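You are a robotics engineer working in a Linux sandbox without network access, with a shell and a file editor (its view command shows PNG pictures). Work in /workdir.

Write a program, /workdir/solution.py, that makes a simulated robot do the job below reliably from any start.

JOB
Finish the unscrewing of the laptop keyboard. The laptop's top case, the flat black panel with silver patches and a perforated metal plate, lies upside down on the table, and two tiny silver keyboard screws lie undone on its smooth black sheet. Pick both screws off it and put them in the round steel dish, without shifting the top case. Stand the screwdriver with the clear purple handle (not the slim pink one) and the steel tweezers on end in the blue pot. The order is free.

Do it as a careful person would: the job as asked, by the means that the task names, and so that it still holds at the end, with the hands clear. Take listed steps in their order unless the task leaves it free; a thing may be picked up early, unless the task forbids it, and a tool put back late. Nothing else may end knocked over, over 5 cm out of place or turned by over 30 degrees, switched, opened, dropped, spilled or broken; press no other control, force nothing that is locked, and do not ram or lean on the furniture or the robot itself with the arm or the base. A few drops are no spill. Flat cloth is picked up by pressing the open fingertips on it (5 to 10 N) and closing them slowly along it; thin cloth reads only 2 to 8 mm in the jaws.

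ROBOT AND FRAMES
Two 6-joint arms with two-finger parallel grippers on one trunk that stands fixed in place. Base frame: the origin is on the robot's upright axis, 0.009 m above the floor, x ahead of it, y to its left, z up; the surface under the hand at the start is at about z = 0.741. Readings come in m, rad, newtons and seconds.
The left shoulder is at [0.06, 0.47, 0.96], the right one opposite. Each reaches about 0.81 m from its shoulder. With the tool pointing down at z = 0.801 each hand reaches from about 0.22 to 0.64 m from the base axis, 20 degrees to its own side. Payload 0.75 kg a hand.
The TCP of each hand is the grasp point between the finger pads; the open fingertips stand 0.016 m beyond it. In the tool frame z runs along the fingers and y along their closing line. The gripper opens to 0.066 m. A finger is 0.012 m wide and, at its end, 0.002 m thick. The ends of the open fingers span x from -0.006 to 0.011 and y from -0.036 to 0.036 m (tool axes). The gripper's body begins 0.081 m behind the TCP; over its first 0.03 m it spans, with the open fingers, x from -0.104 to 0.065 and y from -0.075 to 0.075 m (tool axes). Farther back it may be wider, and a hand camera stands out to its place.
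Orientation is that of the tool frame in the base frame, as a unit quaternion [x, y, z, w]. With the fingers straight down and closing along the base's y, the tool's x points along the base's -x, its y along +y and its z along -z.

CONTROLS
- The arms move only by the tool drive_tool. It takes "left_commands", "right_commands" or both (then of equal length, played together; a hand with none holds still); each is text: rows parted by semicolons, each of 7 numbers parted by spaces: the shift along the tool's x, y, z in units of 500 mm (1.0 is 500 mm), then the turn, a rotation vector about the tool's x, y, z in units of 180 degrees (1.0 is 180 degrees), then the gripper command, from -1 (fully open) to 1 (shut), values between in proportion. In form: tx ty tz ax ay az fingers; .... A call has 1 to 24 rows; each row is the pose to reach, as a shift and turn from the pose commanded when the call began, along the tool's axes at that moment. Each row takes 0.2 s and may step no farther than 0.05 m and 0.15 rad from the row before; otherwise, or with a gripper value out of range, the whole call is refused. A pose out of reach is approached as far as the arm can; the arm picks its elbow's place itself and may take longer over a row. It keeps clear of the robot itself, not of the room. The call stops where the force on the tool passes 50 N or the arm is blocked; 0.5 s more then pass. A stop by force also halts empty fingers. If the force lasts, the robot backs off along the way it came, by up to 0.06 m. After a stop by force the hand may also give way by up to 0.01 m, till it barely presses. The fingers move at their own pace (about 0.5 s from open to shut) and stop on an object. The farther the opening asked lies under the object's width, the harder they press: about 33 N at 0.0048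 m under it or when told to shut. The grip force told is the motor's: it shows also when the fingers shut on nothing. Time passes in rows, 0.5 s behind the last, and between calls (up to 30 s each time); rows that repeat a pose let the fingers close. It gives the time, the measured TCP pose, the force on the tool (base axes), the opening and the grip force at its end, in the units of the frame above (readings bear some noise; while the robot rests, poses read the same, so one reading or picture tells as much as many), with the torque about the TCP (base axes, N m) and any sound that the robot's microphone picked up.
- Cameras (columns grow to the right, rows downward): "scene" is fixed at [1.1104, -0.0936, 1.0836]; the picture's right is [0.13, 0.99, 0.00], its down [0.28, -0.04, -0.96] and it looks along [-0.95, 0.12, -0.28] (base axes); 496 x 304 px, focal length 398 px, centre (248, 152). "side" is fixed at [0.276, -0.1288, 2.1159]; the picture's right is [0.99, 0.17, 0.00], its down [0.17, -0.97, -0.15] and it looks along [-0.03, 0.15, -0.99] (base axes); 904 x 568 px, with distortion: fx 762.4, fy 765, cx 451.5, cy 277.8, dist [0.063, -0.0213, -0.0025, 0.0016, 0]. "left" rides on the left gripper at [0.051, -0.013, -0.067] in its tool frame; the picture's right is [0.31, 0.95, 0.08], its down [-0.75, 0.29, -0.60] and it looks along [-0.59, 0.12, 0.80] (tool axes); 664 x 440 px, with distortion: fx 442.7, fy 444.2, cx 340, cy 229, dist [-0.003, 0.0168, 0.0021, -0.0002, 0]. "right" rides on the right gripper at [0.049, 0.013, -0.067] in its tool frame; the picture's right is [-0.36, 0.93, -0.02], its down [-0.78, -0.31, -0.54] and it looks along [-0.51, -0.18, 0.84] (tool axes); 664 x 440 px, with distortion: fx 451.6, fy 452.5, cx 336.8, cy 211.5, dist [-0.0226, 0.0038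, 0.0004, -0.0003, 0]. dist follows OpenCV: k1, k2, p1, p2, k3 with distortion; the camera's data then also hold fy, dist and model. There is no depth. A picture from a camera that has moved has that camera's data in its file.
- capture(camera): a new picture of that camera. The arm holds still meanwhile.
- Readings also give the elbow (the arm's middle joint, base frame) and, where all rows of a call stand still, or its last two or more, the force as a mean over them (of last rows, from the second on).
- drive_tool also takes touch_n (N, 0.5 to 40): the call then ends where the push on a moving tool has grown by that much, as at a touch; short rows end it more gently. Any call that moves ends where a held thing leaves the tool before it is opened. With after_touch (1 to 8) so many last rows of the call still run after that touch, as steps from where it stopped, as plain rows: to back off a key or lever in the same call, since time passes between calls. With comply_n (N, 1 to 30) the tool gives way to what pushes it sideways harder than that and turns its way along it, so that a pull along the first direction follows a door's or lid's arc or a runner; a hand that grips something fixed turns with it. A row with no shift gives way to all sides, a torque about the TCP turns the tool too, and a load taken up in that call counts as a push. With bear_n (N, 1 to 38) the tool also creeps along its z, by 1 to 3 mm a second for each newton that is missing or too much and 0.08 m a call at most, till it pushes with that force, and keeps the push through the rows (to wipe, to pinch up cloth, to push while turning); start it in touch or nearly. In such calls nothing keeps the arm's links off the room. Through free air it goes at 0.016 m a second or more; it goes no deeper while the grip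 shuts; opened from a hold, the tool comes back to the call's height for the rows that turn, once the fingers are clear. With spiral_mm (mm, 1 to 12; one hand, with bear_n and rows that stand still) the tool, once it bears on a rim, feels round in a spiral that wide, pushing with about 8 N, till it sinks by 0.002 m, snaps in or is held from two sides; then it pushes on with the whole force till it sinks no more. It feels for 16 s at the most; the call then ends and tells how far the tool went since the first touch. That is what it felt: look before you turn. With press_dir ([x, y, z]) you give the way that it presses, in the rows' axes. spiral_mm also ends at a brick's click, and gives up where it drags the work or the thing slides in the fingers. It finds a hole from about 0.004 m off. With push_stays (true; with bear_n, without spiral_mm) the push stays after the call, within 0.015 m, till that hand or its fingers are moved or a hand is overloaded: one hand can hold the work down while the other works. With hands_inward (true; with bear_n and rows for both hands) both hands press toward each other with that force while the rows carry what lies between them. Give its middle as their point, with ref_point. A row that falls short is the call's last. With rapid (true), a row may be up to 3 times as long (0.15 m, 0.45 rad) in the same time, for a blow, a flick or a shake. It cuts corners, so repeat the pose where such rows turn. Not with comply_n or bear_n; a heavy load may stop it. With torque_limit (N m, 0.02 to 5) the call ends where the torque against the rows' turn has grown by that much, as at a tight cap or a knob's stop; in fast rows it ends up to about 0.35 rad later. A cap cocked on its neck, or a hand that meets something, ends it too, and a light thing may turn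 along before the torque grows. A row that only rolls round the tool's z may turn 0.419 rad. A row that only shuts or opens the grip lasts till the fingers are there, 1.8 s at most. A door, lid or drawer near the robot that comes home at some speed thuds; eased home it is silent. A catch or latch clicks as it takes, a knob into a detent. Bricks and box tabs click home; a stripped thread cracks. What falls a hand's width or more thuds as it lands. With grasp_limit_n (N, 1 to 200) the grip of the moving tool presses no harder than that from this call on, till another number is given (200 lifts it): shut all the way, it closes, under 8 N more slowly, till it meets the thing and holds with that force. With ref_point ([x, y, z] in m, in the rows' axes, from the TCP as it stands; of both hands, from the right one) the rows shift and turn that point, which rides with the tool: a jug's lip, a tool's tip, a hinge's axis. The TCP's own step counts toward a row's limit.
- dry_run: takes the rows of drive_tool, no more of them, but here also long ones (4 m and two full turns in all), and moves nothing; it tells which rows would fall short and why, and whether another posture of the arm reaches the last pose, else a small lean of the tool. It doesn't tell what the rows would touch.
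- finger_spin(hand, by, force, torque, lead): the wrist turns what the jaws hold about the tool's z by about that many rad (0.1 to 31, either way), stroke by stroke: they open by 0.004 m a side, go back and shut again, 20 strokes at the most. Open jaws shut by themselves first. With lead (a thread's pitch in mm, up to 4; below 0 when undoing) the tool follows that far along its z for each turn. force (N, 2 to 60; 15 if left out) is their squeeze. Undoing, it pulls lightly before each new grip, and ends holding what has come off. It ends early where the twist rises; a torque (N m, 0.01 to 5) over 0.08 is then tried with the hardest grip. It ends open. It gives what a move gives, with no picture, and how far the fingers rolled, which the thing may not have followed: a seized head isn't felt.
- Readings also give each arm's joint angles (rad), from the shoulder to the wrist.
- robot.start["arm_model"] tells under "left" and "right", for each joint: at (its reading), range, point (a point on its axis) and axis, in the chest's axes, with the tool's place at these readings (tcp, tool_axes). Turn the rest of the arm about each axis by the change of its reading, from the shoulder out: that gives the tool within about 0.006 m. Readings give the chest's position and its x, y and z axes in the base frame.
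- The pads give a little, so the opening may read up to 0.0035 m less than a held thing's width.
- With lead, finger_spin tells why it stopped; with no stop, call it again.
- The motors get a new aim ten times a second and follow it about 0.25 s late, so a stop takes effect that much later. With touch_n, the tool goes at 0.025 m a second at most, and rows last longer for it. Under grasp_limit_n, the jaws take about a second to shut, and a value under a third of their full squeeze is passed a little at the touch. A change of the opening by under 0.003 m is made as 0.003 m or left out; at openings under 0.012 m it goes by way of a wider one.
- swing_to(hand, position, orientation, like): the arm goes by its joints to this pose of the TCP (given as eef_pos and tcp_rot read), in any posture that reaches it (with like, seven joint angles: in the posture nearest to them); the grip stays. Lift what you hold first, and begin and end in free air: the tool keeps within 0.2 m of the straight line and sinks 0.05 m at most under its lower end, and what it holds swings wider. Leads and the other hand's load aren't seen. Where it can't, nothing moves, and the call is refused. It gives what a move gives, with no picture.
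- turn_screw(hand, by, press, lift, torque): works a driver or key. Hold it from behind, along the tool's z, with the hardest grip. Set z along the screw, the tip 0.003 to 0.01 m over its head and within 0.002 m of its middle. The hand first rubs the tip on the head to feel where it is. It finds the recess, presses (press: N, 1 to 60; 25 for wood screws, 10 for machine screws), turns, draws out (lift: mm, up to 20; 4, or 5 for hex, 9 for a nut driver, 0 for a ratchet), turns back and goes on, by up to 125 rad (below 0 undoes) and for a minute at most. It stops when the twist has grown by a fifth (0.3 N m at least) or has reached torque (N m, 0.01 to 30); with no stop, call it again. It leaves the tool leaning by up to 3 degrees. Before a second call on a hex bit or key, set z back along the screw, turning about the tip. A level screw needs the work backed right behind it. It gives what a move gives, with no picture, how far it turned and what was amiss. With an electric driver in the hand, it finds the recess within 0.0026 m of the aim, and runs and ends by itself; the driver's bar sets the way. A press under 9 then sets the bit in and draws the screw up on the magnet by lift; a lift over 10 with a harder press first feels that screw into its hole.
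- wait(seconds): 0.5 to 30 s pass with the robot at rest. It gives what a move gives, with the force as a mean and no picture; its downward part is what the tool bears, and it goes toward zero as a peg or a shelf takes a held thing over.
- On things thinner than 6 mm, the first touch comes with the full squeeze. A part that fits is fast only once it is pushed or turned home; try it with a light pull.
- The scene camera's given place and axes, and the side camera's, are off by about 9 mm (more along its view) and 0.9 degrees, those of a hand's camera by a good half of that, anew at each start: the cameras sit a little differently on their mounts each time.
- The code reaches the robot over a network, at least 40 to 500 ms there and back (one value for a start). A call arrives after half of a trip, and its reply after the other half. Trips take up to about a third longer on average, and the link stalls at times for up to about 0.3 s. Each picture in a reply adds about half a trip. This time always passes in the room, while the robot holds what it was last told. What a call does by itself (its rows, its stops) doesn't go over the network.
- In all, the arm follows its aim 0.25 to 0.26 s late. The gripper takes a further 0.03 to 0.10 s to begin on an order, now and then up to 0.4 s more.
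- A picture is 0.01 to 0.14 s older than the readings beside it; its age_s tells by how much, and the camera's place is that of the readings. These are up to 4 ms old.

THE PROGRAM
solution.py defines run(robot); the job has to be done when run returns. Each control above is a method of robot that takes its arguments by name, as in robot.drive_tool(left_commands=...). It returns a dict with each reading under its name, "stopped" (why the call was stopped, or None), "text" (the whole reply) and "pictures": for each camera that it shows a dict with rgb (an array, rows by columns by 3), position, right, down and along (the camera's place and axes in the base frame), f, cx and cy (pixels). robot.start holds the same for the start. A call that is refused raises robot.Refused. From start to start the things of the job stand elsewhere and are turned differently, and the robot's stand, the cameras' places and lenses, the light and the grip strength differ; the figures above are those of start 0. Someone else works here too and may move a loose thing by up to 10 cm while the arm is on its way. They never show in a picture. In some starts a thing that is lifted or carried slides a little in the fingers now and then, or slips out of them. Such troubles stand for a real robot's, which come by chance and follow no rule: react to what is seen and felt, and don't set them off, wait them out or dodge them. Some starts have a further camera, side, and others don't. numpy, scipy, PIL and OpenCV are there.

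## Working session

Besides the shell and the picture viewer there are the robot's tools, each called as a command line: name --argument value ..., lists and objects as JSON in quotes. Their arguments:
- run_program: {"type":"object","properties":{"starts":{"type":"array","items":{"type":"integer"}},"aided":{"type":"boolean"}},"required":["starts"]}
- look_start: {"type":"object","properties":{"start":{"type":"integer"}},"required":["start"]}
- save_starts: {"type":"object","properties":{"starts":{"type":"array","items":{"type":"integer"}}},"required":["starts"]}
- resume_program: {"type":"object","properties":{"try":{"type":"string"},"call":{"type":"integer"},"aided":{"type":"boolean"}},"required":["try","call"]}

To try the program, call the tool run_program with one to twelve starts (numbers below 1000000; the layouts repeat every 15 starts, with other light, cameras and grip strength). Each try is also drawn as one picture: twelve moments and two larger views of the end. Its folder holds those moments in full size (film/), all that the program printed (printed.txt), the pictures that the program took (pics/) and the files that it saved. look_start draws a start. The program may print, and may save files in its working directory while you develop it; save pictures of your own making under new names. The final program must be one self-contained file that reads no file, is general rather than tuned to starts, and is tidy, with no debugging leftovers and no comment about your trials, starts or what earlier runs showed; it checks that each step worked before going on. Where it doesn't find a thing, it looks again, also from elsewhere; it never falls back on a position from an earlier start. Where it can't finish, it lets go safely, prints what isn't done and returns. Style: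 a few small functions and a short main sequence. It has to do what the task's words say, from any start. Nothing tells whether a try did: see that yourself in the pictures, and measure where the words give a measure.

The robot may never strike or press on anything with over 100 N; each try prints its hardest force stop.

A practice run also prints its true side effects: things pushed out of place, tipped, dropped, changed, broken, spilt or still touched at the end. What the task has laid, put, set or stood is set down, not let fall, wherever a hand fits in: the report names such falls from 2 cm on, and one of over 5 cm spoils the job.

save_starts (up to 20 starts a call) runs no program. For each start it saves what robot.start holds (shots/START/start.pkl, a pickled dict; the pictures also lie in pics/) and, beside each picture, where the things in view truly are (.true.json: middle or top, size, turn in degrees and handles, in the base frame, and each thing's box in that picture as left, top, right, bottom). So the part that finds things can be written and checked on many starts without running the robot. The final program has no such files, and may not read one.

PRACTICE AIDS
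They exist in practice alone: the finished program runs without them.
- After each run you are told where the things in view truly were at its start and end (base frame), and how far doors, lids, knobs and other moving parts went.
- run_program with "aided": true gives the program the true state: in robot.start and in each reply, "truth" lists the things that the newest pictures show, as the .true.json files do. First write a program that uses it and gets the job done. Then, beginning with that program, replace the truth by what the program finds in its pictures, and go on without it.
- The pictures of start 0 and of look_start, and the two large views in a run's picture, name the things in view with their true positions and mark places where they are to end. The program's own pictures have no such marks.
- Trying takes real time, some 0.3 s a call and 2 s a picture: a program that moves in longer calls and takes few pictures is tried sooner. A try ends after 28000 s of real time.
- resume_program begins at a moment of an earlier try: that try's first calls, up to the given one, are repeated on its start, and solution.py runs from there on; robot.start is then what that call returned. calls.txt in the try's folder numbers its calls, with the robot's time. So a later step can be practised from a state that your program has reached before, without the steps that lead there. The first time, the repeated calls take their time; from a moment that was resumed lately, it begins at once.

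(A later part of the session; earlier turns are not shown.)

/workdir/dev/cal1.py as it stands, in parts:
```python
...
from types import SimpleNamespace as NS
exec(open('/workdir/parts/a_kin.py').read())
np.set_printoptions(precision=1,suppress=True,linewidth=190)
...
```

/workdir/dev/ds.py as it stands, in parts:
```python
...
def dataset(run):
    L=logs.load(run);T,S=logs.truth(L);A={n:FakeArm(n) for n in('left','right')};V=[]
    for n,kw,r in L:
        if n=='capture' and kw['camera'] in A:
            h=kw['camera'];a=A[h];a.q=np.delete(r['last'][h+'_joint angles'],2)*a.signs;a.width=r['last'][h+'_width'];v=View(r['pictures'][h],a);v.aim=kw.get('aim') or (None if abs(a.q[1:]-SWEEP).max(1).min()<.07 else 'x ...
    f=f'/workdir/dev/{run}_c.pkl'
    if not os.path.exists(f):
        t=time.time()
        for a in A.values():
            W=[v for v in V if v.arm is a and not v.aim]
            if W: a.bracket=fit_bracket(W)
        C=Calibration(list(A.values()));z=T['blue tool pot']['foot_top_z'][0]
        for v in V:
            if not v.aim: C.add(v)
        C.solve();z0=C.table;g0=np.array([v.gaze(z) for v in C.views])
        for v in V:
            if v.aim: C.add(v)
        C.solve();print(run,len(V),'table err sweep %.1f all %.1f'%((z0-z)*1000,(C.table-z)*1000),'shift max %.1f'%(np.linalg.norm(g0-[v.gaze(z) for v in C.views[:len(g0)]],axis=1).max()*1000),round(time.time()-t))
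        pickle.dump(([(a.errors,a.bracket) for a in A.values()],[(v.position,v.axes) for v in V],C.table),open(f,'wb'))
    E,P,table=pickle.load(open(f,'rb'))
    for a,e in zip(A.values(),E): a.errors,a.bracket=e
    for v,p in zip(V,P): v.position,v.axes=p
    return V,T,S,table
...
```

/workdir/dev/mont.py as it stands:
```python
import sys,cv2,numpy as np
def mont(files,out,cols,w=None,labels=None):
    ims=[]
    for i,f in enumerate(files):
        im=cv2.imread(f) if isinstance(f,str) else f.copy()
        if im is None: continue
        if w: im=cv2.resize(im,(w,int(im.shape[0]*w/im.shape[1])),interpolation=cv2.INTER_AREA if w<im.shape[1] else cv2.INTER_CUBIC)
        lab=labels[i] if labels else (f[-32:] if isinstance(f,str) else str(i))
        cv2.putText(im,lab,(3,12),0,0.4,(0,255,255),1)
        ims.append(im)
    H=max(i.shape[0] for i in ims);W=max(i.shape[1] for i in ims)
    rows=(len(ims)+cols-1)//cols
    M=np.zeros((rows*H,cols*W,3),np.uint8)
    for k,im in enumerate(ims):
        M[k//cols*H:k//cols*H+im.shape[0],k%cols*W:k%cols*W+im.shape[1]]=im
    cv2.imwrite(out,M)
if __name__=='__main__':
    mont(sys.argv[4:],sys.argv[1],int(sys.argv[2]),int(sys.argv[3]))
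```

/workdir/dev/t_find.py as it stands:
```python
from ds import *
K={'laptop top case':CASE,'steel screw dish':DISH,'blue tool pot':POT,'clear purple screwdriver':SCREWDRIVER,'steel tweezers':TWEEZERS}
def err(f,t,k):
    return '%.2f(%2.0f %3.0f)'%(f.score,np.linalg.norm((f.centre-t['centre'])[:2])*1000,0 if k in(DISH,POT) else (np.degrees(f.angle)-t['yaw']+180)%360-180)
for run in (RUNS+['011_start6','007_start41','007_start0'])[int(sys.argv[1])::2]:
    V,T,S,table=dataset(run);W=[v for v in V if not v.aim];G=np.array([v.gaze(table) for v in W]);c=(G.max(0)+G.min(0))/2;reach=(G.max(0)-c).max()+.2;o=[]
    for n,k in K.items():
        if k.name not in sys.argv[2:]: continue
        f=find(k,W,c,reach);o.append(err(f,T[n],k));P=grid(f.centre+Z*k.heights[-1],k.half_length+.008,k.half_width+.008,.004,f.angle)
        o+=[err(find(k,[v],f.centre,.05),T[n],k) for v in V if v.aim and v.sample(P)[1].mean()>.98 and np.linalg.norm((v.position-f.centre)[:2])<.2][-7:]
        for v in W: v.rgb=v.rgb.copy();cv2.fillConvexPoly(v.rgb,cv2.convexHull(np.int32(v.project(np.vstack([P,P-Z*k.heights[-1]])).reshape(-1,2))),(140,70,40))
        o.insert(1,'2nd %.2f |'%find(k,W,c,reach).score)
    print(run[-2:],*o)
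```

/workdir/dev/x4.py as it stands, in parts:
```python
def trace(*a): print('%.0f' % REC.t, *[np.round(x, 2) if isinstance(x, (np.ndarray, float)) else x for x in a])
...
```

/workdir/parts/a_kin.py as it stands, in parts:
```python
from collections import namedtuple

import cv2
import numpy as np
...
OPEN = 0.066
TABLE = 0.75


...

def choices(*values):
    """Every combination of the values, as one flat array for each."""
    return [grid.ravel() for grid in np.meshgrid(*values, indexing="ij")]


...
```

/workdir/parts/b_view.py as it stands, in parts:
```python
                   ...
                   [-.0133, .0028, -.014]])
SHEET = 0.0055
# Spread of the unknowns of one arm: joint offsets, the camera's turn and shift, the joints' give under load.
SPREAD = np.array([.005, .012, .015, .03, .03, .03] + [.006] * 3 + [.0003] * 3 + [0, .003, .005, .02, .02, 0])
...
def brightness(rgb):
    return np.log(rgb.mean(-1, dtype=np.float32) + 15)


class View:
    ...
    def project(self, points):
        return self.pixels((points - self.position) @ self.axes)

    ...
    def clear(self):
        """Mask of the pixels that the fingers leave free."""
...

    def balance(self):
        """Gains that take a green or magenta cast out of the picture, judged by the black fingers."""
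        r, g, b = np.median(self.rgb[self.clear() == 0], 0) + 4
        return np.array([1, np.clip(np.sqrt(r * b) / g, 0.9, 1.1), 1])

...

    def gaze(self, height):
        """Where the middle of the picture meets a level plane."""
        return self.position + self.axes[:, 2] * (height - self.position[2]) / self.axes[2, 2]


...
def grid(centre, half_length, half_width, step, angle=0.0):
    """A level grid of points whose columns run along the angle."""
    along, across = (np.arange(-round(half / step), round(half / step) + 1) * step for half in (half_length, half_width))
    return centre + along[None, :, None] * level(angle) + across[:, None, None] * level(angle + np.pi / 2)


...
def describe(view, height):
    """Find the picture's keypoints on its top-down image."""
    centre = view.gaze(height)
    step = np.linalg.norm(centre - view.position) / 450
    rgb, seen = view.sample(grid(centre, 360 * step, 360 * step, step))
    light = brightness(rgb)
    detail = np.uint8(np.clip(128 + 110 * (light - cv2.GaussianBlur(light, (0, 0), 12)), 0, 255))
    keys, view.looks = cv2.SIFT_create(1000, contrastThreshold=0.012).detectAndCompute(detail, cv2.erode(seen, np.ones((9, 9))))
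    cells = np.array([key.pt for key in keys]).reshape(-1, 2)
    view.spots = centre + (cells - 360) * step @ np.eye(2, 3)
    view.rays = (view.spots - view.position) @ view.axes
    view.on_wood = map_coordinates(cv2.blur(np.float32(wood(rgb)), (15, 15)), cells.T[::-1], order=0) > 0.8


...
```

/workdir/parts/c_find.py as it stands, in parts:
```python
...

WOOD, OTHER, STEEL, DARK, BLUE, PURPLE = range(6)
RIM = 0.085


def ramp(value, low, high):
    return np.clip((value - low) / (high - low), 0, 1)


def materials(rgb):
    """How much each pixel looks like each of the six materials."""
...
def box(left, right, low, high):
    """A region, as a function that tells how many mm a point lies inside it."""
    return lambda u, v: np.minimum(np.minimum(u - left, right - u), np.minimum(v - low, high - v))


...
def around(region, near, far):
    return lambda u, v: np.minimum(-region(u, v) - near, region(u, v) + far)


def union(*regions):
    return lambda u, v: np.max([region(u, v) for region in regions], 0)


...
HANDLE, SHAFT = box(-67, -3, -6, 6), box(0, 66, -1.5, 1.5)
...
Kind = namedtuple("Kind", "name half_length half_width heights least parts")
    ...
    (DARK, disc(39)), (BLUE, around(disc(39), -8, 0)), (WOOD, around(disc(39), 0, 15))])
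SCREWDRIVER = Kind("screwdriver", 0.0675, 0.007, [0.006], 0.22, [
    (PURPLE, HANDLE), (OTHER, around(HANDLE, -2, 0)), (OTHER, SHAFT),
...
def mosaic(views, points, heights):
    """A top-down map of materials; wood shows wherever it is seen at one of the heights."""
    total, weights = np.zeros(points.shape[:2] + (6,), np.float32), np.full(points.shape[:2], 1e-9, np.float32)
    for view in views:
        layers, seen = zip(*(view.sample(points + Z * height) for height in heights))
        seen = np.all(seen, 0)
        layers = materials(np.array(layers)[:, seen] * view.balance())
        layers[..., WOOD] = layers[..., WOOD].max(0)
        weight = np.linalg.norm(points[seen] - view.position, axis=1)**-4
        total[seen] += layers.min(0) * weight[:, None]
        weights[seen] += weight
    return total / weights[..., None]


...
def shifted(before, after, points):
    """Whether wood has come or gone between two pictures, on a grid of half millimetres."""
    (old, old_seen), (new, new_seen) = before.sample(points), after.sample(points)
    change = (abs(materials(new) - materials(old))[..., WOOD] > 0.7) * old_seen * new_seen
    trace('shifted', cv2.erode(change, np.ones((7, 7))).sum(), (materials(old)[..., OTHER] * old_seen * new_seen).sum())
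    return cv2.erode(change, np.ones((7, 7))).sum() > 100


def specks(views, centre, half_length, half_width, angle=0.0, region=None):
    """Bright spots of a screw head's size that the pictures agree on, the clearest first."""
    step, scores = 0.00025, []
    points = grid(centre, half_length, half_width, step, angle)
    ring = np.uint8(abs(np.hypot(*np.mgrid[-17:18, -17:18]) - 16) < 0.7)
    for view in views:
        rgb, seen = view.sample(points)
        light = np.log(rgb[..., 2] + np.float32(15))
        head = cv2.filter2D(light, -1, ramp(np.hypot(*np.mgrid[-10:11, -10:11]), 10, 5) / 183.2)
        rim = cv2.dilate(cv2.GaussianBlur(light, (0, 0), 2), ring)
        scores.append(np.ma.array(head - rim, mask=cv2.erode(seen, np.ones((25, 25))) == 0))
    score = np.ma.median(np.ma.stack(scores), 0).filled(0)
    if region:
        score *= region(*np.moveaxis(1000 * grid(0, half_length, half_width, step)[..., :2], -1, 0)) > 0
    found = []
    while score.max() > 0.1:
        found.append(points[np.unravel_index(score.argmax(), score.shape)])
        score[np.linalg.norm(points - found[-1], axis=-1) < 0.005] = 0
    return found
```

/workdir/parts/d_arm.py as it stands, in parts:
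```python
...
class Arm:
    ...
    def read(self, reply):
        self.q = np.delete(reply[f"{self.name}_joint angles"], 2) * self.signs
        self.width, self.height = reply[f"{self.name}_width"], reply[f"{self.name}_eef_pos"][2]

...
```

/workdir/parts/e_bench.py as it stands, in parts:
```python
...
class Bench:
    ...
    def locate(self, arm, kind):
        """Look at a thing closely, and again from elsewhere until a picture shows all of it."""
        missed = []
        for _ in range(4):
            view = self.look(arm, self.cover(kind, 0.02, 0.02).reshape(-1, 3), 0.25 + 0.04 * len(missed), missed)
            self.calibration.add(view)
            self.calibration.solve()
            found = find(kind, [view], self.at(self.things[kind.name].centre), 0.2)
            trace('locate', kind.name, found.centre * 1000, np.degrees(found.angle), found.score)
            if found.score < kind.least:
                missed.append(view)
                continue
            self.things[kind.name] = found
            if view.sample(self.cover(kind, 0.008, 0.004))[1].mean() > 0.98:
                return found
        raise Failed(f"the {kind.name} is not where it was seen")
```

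```bash
cd /workdir/dev && sed -i "s/(None if abs/(None if run<'007' or abs/" ds.py; export OMP_NUM_THREADS=1; python t_find.py 0 tweezers > /tmp/a & python t_find.py 1 tweezers > /tmp/b; wait; cat /tmp/a /tmp/b
```

```text
28 0.43( 7   0) 2nd 0.23 | 0.53( 2   0)
40 0.47( 9  -3) 2nd 0.17 | 0.32( 8   0) 0.27(20  -0)
42 0.64( 3  -0) 2nd 0.26 | 0.85( 3  -0) 0.83( 3  -0)
45 0.48( 2  -2) 2nd 0.25 | 0.80( 1   0)
47 0.53( 4   2) 2nd 0.21 | 0.80( 4   0) 0.89( 4   0) 0.83( 4   0) 0.90( 4   0) 0.90( 4   0)
49 0.57( 5  -0) 2nd 0.28 | 0.85( 5   0)
52 0.45( 6   0) 2nd 0.21 | 0.51( 5  -0) 0.59( 5   0) 0.73( 6  -0)
011_start6 28 table err sweep -1.5 all -3.1 shift max 0.9 7
t6 0.57( 5   1) 2nd 0.26 | 0.64( 7  -1) 0.74( 8  -1) 0.73( 8  -2) 0.71( 6  -1) 0.74( 6  -1) 0.67( 6  -2) 0.39( 4 178)
007_start0 23 table err sweep -0.1 all -0.7 shift max 0.7 5
t0 0.60( 1   0) 2nd 0.24 |
t6 0.57( 5   1) 2nd 0.19 | 0.81( 5   0)
41 0.54(11   0) 2nd 0.20 | 0.84(12   1) 0.76(13   1)
44 0.42( 3   3) 2nd 0.26 | 0.40(17 -180) 0.35(17 -180) 0.30(18 -180) 0.59( 2   0) 0.32(16 -180) 0.40( 2   0)
46 0.70( 6   0) 2nd 0.19 | 0.89( 6   0) 0.88( 6   0) 0.77( 6   0)
48 0.63( 9  -0) 2nd 0.19 | 0.85(10   1) 0.65(10   1)
50 0.52( 4   2) 2nd 0.19 | 0.85( 3   0) 0.83( 3   1)
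53 0.52( 4   0) 2nd 0.27 | 0.71( 4   0) 0.65( 4   0)
007_start41 21 table err sweep -0.5 all 2.0 shift max 0.5 4
41 0.56(12   0) 2nd 0.27 |
```

```bash
cd /workdir && python - <<'EOF'
s=open('parts/c_find.py').read()
a=s.index('WOOD, OTHER');b=s.index('def box')
s=s[:a].rstrip('\n')+'\n\n'+s[b:]
s=s.replace('''view.sample(points + Z * height) for height in heights))''','''view.sample(points + Z * height, view.materials) for height in heights))''')
s=s.replace("layers = materials(np.array(layers)[:, seen] * view.balance())","layers = np.array(layers)[:, seen] / 255")
s=s.replace('''before.sample(points), after.sample(points)
    change = (abs(materials(new) - materials(old))[..., WOOD] > 0.7) * old_seen * new_seen
    trace('shifted', cv2.erode(change, np.ones((7, 7))).sum(), (materials(old)[..., OTHER] * old_seen * new_seen).sum())
''','''(view.sample(points, view.materials) for view in (before, after))
    change = (cv2.absdiff(new, old)[..., WOOD] > 180) * old_seen * new_seen
    trace('shifted', cv2.erode(change, np.ones((7, 7))).sum())
''')
open('parts/c_find.py','w').write(s)
s=open('parts/b_view.py').read()
a=s.index('    def balance');b=s.index('    def gaze')
s=s[:a]+'''    @cached_property
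    def materials(self):
        """How much each pixel looks like each material. The fingers serve for white balance."""
        cast = np.log(np.median(self.rgb[self.clear() == 0], 0) + 2) - [0.11, 0, -0.11]
        r, g, b = np.moveaxis(np.float32(np.log(self.rgb + 4.0) - np.clip(cast - cast.mean(), -0.1, 0.1)), -1, 0)
        warmth_nearby = cv2.morphologyEx(cv2.GaussianBlur(r - b, (0, 0), 2), cv2.MORPH_CLOSE, np.ones((31, 31)))
        other = ramp((r - b) / np.clip(warmth_nearby, ramp(r, 9.0, 3.5)**2, 1), 0.8, 0.35)
        green, light = g - (r + b) / 2, ramp(brightness(self.rgb), 4.3, 4.8)
        pale, violet = other * ramp(b - r, 0.65, 0.35) * ramp(green, 0.25, 0.12), ramp(green, -0.04, -0.14)
        return np.uint8(255 * np.stack([1 - other, other, pale * (1 - violet) * light, other * (1 - light),
                                        ramp(b - r, 0.05, 0.4) * (1 - light), pale * violet * ramp(b, 3.2, 3.7)], -1))

    def sample(self, points, image):
        """The image's values at a grid of points in the room, and which of them the picture shows."""
        where = self.project(points).astype(np.float32)
        return cv2.remap(image, where, None, cv2.INTER_LINEAR), cv2.remap(self.clear(), where, None, cv2.INTER_NEAREST)

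'''+s[b:]
s=s.replace("view.sample(grid(centre, 360 * step, 360 * step, step))","view.sample(grid(centre, 360 * step, 360 * step, step), view.rgb)")
s=s.replace("SHEET = 0.0055\n","WOOD, OTHER, STEEL, DARK, BLUE, PURPLE = range(6)\n")
s=s.replace("np.clip(warmth_nearby, ramp(r, 9.0, 3.5)**2, 1)","np.clip(warmth_nearby, np.interp(r, [3.8, 4.6], [1, 0.4]), 1)")
open('parts/b_view.py','w').write(s)
s=open('parts/a_kin.py').read()
s=s.replace("TABLE = 0.75\n","TABLE, SHEET, RIM = 0.75, 0.0055, 0.085\n").replace("from collections import namedtuple\n","from collections import namedtuple\nfrom functools import cached_property\n")
s=s.replace('''def choices''','''def ramp(value, low, high):
    return np.clip((value - low) / (high - low), 0, 1)


def choices''')
open('parts/a_kin.py','w').write(s)
import re
s=open('parts/c_find.py').read();s=s.replace("rgb, seen = view.sample(points)\n","rgb, seen = view.sample(points, view.rgb)\n");open('parts/c_find.py','w').write(s)
s=open('parts/e_bench.py').read();s=s.replace("0.008, 0.004))[1]","0.008, 0.004), view.rgb)[1]");open('parts/e_bench.py','w').write(s)
s=open('dev/t_find.py').read();s=s.replace("v.sample(P)[1]","v.sample(P,v.rgb)[1]").replace("for v in W: v.rgb=","for v in W: del v.materials;v.rgb=");open('dev/t_find.py','w').write(s)
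EOF
cd dev; export OMP_NUM_THREADS=1; for k in tweezers screwdriver; do python t_find.py 0 $k > /tmp/a & python t_find.py 1 $k > /tmp/b; wait; cat /tmp/a /tmp/b; done
```

```text
28 0.42( 7   0) 2nd 0.23 | 0.76( 2   0)
40 0.50( 9  -2) 2nd 0.17 | 0.66( 7   0) 0.60( 7   0)
42 0.61( 3  -0) 2nd 0.26 | 0.84( 3  -0) 0.84( 3  -0)
45 0.47( 2   2) 2nd 0.24 | 0.79( 1   0)
47 0.49( 2  -0) 2nd 0.21 | 0.79( 4   0) 0.76( 3   0) 0.86( 4   0) 0.86( 4   0) 0.89( 4   0) 0.89( 4   0)
49 0.56( 5  -0) 2nd 0.27 | 0.85( 5   0)
52 0.45( 6   0) 2nd 0.22 | 0.79( 5   0) 0.85( 5   0) 0.85( 5  -0)
t6 0.46( 5   2) 2nd 0.25 | 0.73( 7  -1) 0.79( 8  -1) 0.79( 7  -2) 0.79( 6  -1) 0.78( 6  -1) 0.81( 6  -2) 0.47( 5  -2)
t0 0.55( 1   0) 2nd 0.24 |
t6 0.48( 5   2) 2nd 0.19 | 0.79( 5   0)
41 0.46(12   2) 2nd 0.20 | 0.82(12   1) 0.77(13   1)
44 0.40( 3   3) 2nd 0.25 | 0.80( 2   0) 0.76( 2   0) 0.61( 2   0) 0.72( 2   0) 0.73( 2   0) 0.63( 2   0)
46 0.58( 5   0) 2nd 0.24 | 0.83( 6   0) 0.83( 6   0) 0.83( 6   0)
48 0.49(10   2) 2nd 0.19 | 0.84(10   1) 0.73(10   1)
50 0.49( 4   2) 2nd 0.19 | 0.85( 3   0) 0.83( 3   1)
53 0.50( 4   0) 2nd 0.26 | 0.81( 4   0) 0.81( 4   0)
41 0.47(12   1) 2nd 0.24 |
28 0.50( 4  -0) 2nd 0.08 | 0.49( 3   0) 0.46( 3  -2)
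40 0.50( 3   0) 2nd 0.07 | 0.55( 4   1)
42 0.43( 4   0) 2nd 0.12 | 0.51( 4   0) 0.51( 4   0)
45 0.49( 1   0) 2nd 0.08 | 0.55( 1   0) 0.54( 1   0) 0.54( 3   0)
47 0.43( 2   0) 2nd 0.10 | 0.42( 1   0) 0.48( 2   0)
49 0.47( 4  -0) 2nd 0.07 | 0.51( 4  -0) 0.50( 3  -0) 0.60( 5  -0)
52 0.46( 3   0) 2nd 0.15 | 0.51( 3   0) 0.57( 3   0)
t6 0.28( 9  -0) 2nd 0.14 |
t0 0.43( 1   0) 2nd 0.09 |
t6 0.59( 9  -0) 2nd 0.14 |
41 0.61(13   1) 2nd 0.14 | 0.39(14   0)
44 0.46( 3   0) 2nd 0.12 | 0.49( 4   1) 0.32( 4   0) 0.49( 4   0) 0.48( 4   0) 0.42( 3   0)
46 0.34( 1   0) 2nd 0.13 | 0.47( 2   0) 0.48( 2   0) 0.43( 1   0)
48 0.56( 6   0) 2nd 0.13 | 0.42( 7   0) 0.46( 6   0)
50 0.46( 4   1) 2nd 0.11 | 0.49( 5   1) 0.47( 5   1)
53 0.48( 4  -1) 2nd 0.12 | 0.57( 3  -0) 0.46( 3  -0) 0.46( 4  -0)
41 0.56(13   0) 2nd 0.13 |
```

```bash
cd /workdir && python - <<'EOF'
s=open('parts/c_find.py').read()
a=s.index('SCREWDRIVER = ');b=s.index('Found = ')
s=s[:a]+'''SCREWDRIVER = Kind("screwdriver", 0.0675, 0.007, [0.006], 0.2, [
    (PURPLE, HANDLE), (OTHER, around(HANDLE, -2, 0)), (OTHER, SHAFT), (WOOD, around(union(HANDLE, SHAFT), 1, 6)),
    (WOOD, box(5, 45, 3, 6)), (WOOD, box(5, 45, -6, -3))])
TWEEZERS = Kind("tweezers", 0.0625, 0.004, [0.003], 0.3, [
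    (STEEL, blade), (OTHER, union(box(-62, -54, -4, 4), box(50, 62, -1, 1))),
    (WOOD, union(box(-68, -63, -4, 4), around(box(55, 60, 0, 0), 3, 5))),
    (WOOD, box(-62, 62, 5, 11)), (WOOD, box(-62, 62, -11, -5))])
'''+s[b:]
open('parts/c_find.py','w').write(s)
s=open('dev/t_find.py').read()
s=s.replace("[-7:]","[-int(os.environ.get('N',7)):]")
open('dev/t_find.py','w').write(s)
EOF
cd dev; export OMP_NUM_THREADS=1; export N=1; k="tweezers screwdriver"; python t_find.py 0 $k "top case" > /tmp/a & python t_find.py 1 $k "top case" > /tmp/b; wait; cat /tmp/a /tmp/b; export N=3;  k="dish pot"; python t_find.py 0 $k > /tmp/a & python t_find.py 1 $k > /tmp/b; wait; cat /tmp/a /tmp/b
```

```text
28 0.34( 6   0) 2nd 0.17 | 2nd 0.06 | 2nd 0.03 | 0.48( 4  -0) 0.46( 3  -2) 0.26( 6   0) 0.70( 2   0)
40 0.51( 7   1) 2nd 0.07 | 2nd 0.09 | 2nd 0.03 | 0.52( 3   0) 0.55( 4   1) 0.31( 9  -2) 0.47( 7   0)
42 0.35( 3   0) 2nd 0.14 | 2nd 0.12 | 2nd 0.06 | 0.44( 4   0) 0.51( 4   0) 0.53( 3  -0) 0.83( 3  -0)
45 0.21( 1   0) 2nd 0.14 | 2nd 0.07 | 2nd 0.03 | 0.48( 1   0) 0.54( 3   0) 0.39( 2  -0) 0.73( 1   0)
47 0.48( 3   0) 2nd 0.12 | 2nd 0.08 | 2nd 0.04 | 0.42( 2   0) 0.48( 2   0) 0.42( 3  -0) 0.88( 4   0)
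49 0.46( 5  -1) 2nd 0.15 | 2nd 0.06 | 2nd 0.05 | 0.46( 4  -0) 0.60( 5  -0) 0.48( 5  -0) 0.82( 5   0)
52 0.28( 5  -0) 2nd 0.12 | 2nd 0.14 | 2nd 0.06 | 0.44( 3   0) 0.57( 3   0) 0.31( 5   0) 0.83( 5  -0)
t6 0.46( 6   0) 2nd 0.13 | 2nd 0.13 | 2nd 0.05 | 0.26(10  -0) 0.40( 5   1) 0.39( 5  -2)
t0 0.36( 1   0) 2nd 0.13 | 2nd 0.08 | 2nd 0.05 | 0.43( 1   0) 0.48( 1   0)
t6 0.38( 6   0) 2nd 0.09 | 2nd 0.14 | 2nd 0.02 | 0.59( 9  -0) 0.42( 5   1) 0.76( 5   0)
41 0.37( 9   2) 2nd 0.14 | 2nd 0.13 | 2nd 0.01 | 0.57(13   1) 0.39(14   0) 0.34(12   1) 0.76(13   1)
44 0.59( 2   0) 2nd 0.12 | 2nd 0.10 | 2nd 0.06 | 0.45( 3   0) 0.42( 3   0) 0.26( 2  -0) 0.62( 2   0)
46 0.53( 5   0) 2nd 0.14 | 2nd 0.13 | 2nd 0.04 | 0.35( 1   0) 0.43( 1   0) 0.53( 5   0) 0.82( 6   0)
48 0.42( 5   0) 2nd 0.14 | 2nd 0.12 | 2nd 0.01 | 0.56( 6   0) 0.46( 6   0) 0.39( 9   1) 0.72(10   1)
50 0.22( 1   0) 2nd 0.12 | 2nd 0.11 | 2nd 0.03 | 0.45( 4   1) 0.47( 5   1) 0.37( 4   2) 0.82( 3   1)
53 0.25( 4   0) 2nd 0.13 | 2nd 0.11 | 2nd 0.04 | 0.46( 4  -1) 0.46( 4  -0) 0.42( 4   0) 0.80( 4   0)
41 0.35( 8   2) 2nd 0.14 | 2nd 0.12 | 2nd 0.07 | 0.54(13   0) 0.36(11   1)
28 0.83( 4   0) 2nd 0.02 | 2nd 0.32 | 0.13( 7   0) 0.66( 4   0)
40 0.82( 5   0) 2nd 0.02 | 2nd 0.24 | 0.29( 3   0)
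42 0.78( 3   0) 2nd 0.02 | 2nd 0.27 | 0.66( 4   0) 0.81( 4   0) 0.23( 3   0) 0.84( 4   0) 0.55( 3   0) 0.32( 2   0)
45 0.87( 1   0) 2nd 0.02 | 2nd 0.29 | 0.92( 1   0) 0.20( 4   0) 0.55( 2   0) 0.56( 1   0) 0.52( 2   0)
47 0.86( 3   0) 2nd 0.03 | 2nd 0.25 | 0.26( 4   0) 0.73( 3   0)
49 0.81( 3   0) 2nd 0.05 | 2nd 0.24 | 0.75( 2   0) 0.24( 5   0) 0.74( 3   0) 0.72( 4   0) 0.62( 3   0)
52 0.85( 3   0) 2nd 0.02 | 2nd 0.28 | 0.86( 3   0) 0.77( 3   0) 0.22( 5   0) 0.54( 4   0) 0.63( 4   0)
t6 0.82( 6   0) 2nd 0.04 | 2nd 0.25 | 0.34( 6   0)
t0 0.86( 2   0) 2nd 0.03 | 2nd 0.25 | 0.23( 2   0)
t6 0.80( 5   0) 2nd 0.04 | 2nd 0.26 | 0.03( 5   0) 0.88( 4   0)
41 0.85(10   0) 2nd 0.00 | 2nd 0.28 | 0.05(23   0) 0.16(15   0) 0.22(15   0) 0.32(14   0)
44 0.81( 2   0) 2nd 0.03 | 2nd 0.29 | 0.83( 2   0) 0.23( 1   0) 0.61( 3   0) 0.46( 3   0) 0.46( 3   0)
46 0.81( 3   0) 2nd 0.04 | 2nd 0.25 | 0.71( 3   0) 0.69( 3   0) 0.72( 3   0) 0.23( 2   0) 0.89( 3   0) 0.50( 3   0) 0.51( 3   0)
48 0.89( 7   0) 2nd 0.02 | 2nd 0.26 | 0.23(12   0) 0.68( 9   0) 0.69( 9   0)
50 0.85( 2   0) 2nd 0.02 | 2nd 0.29 | 0.23( 7   0) 0.40( 3   0) 0.33( 4   0) 0.60( 3   0)
53 0.83( 3   0) 2nd 0.02 | 2nd 0.28 | 0.22( 1   0) 0.70( 3   0) 0.54( 3   0) 0.74( 4   0)
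41 0.85(10   0) 2nd 0.01 | 2nd 0.29 | 0.09(14   0)
```

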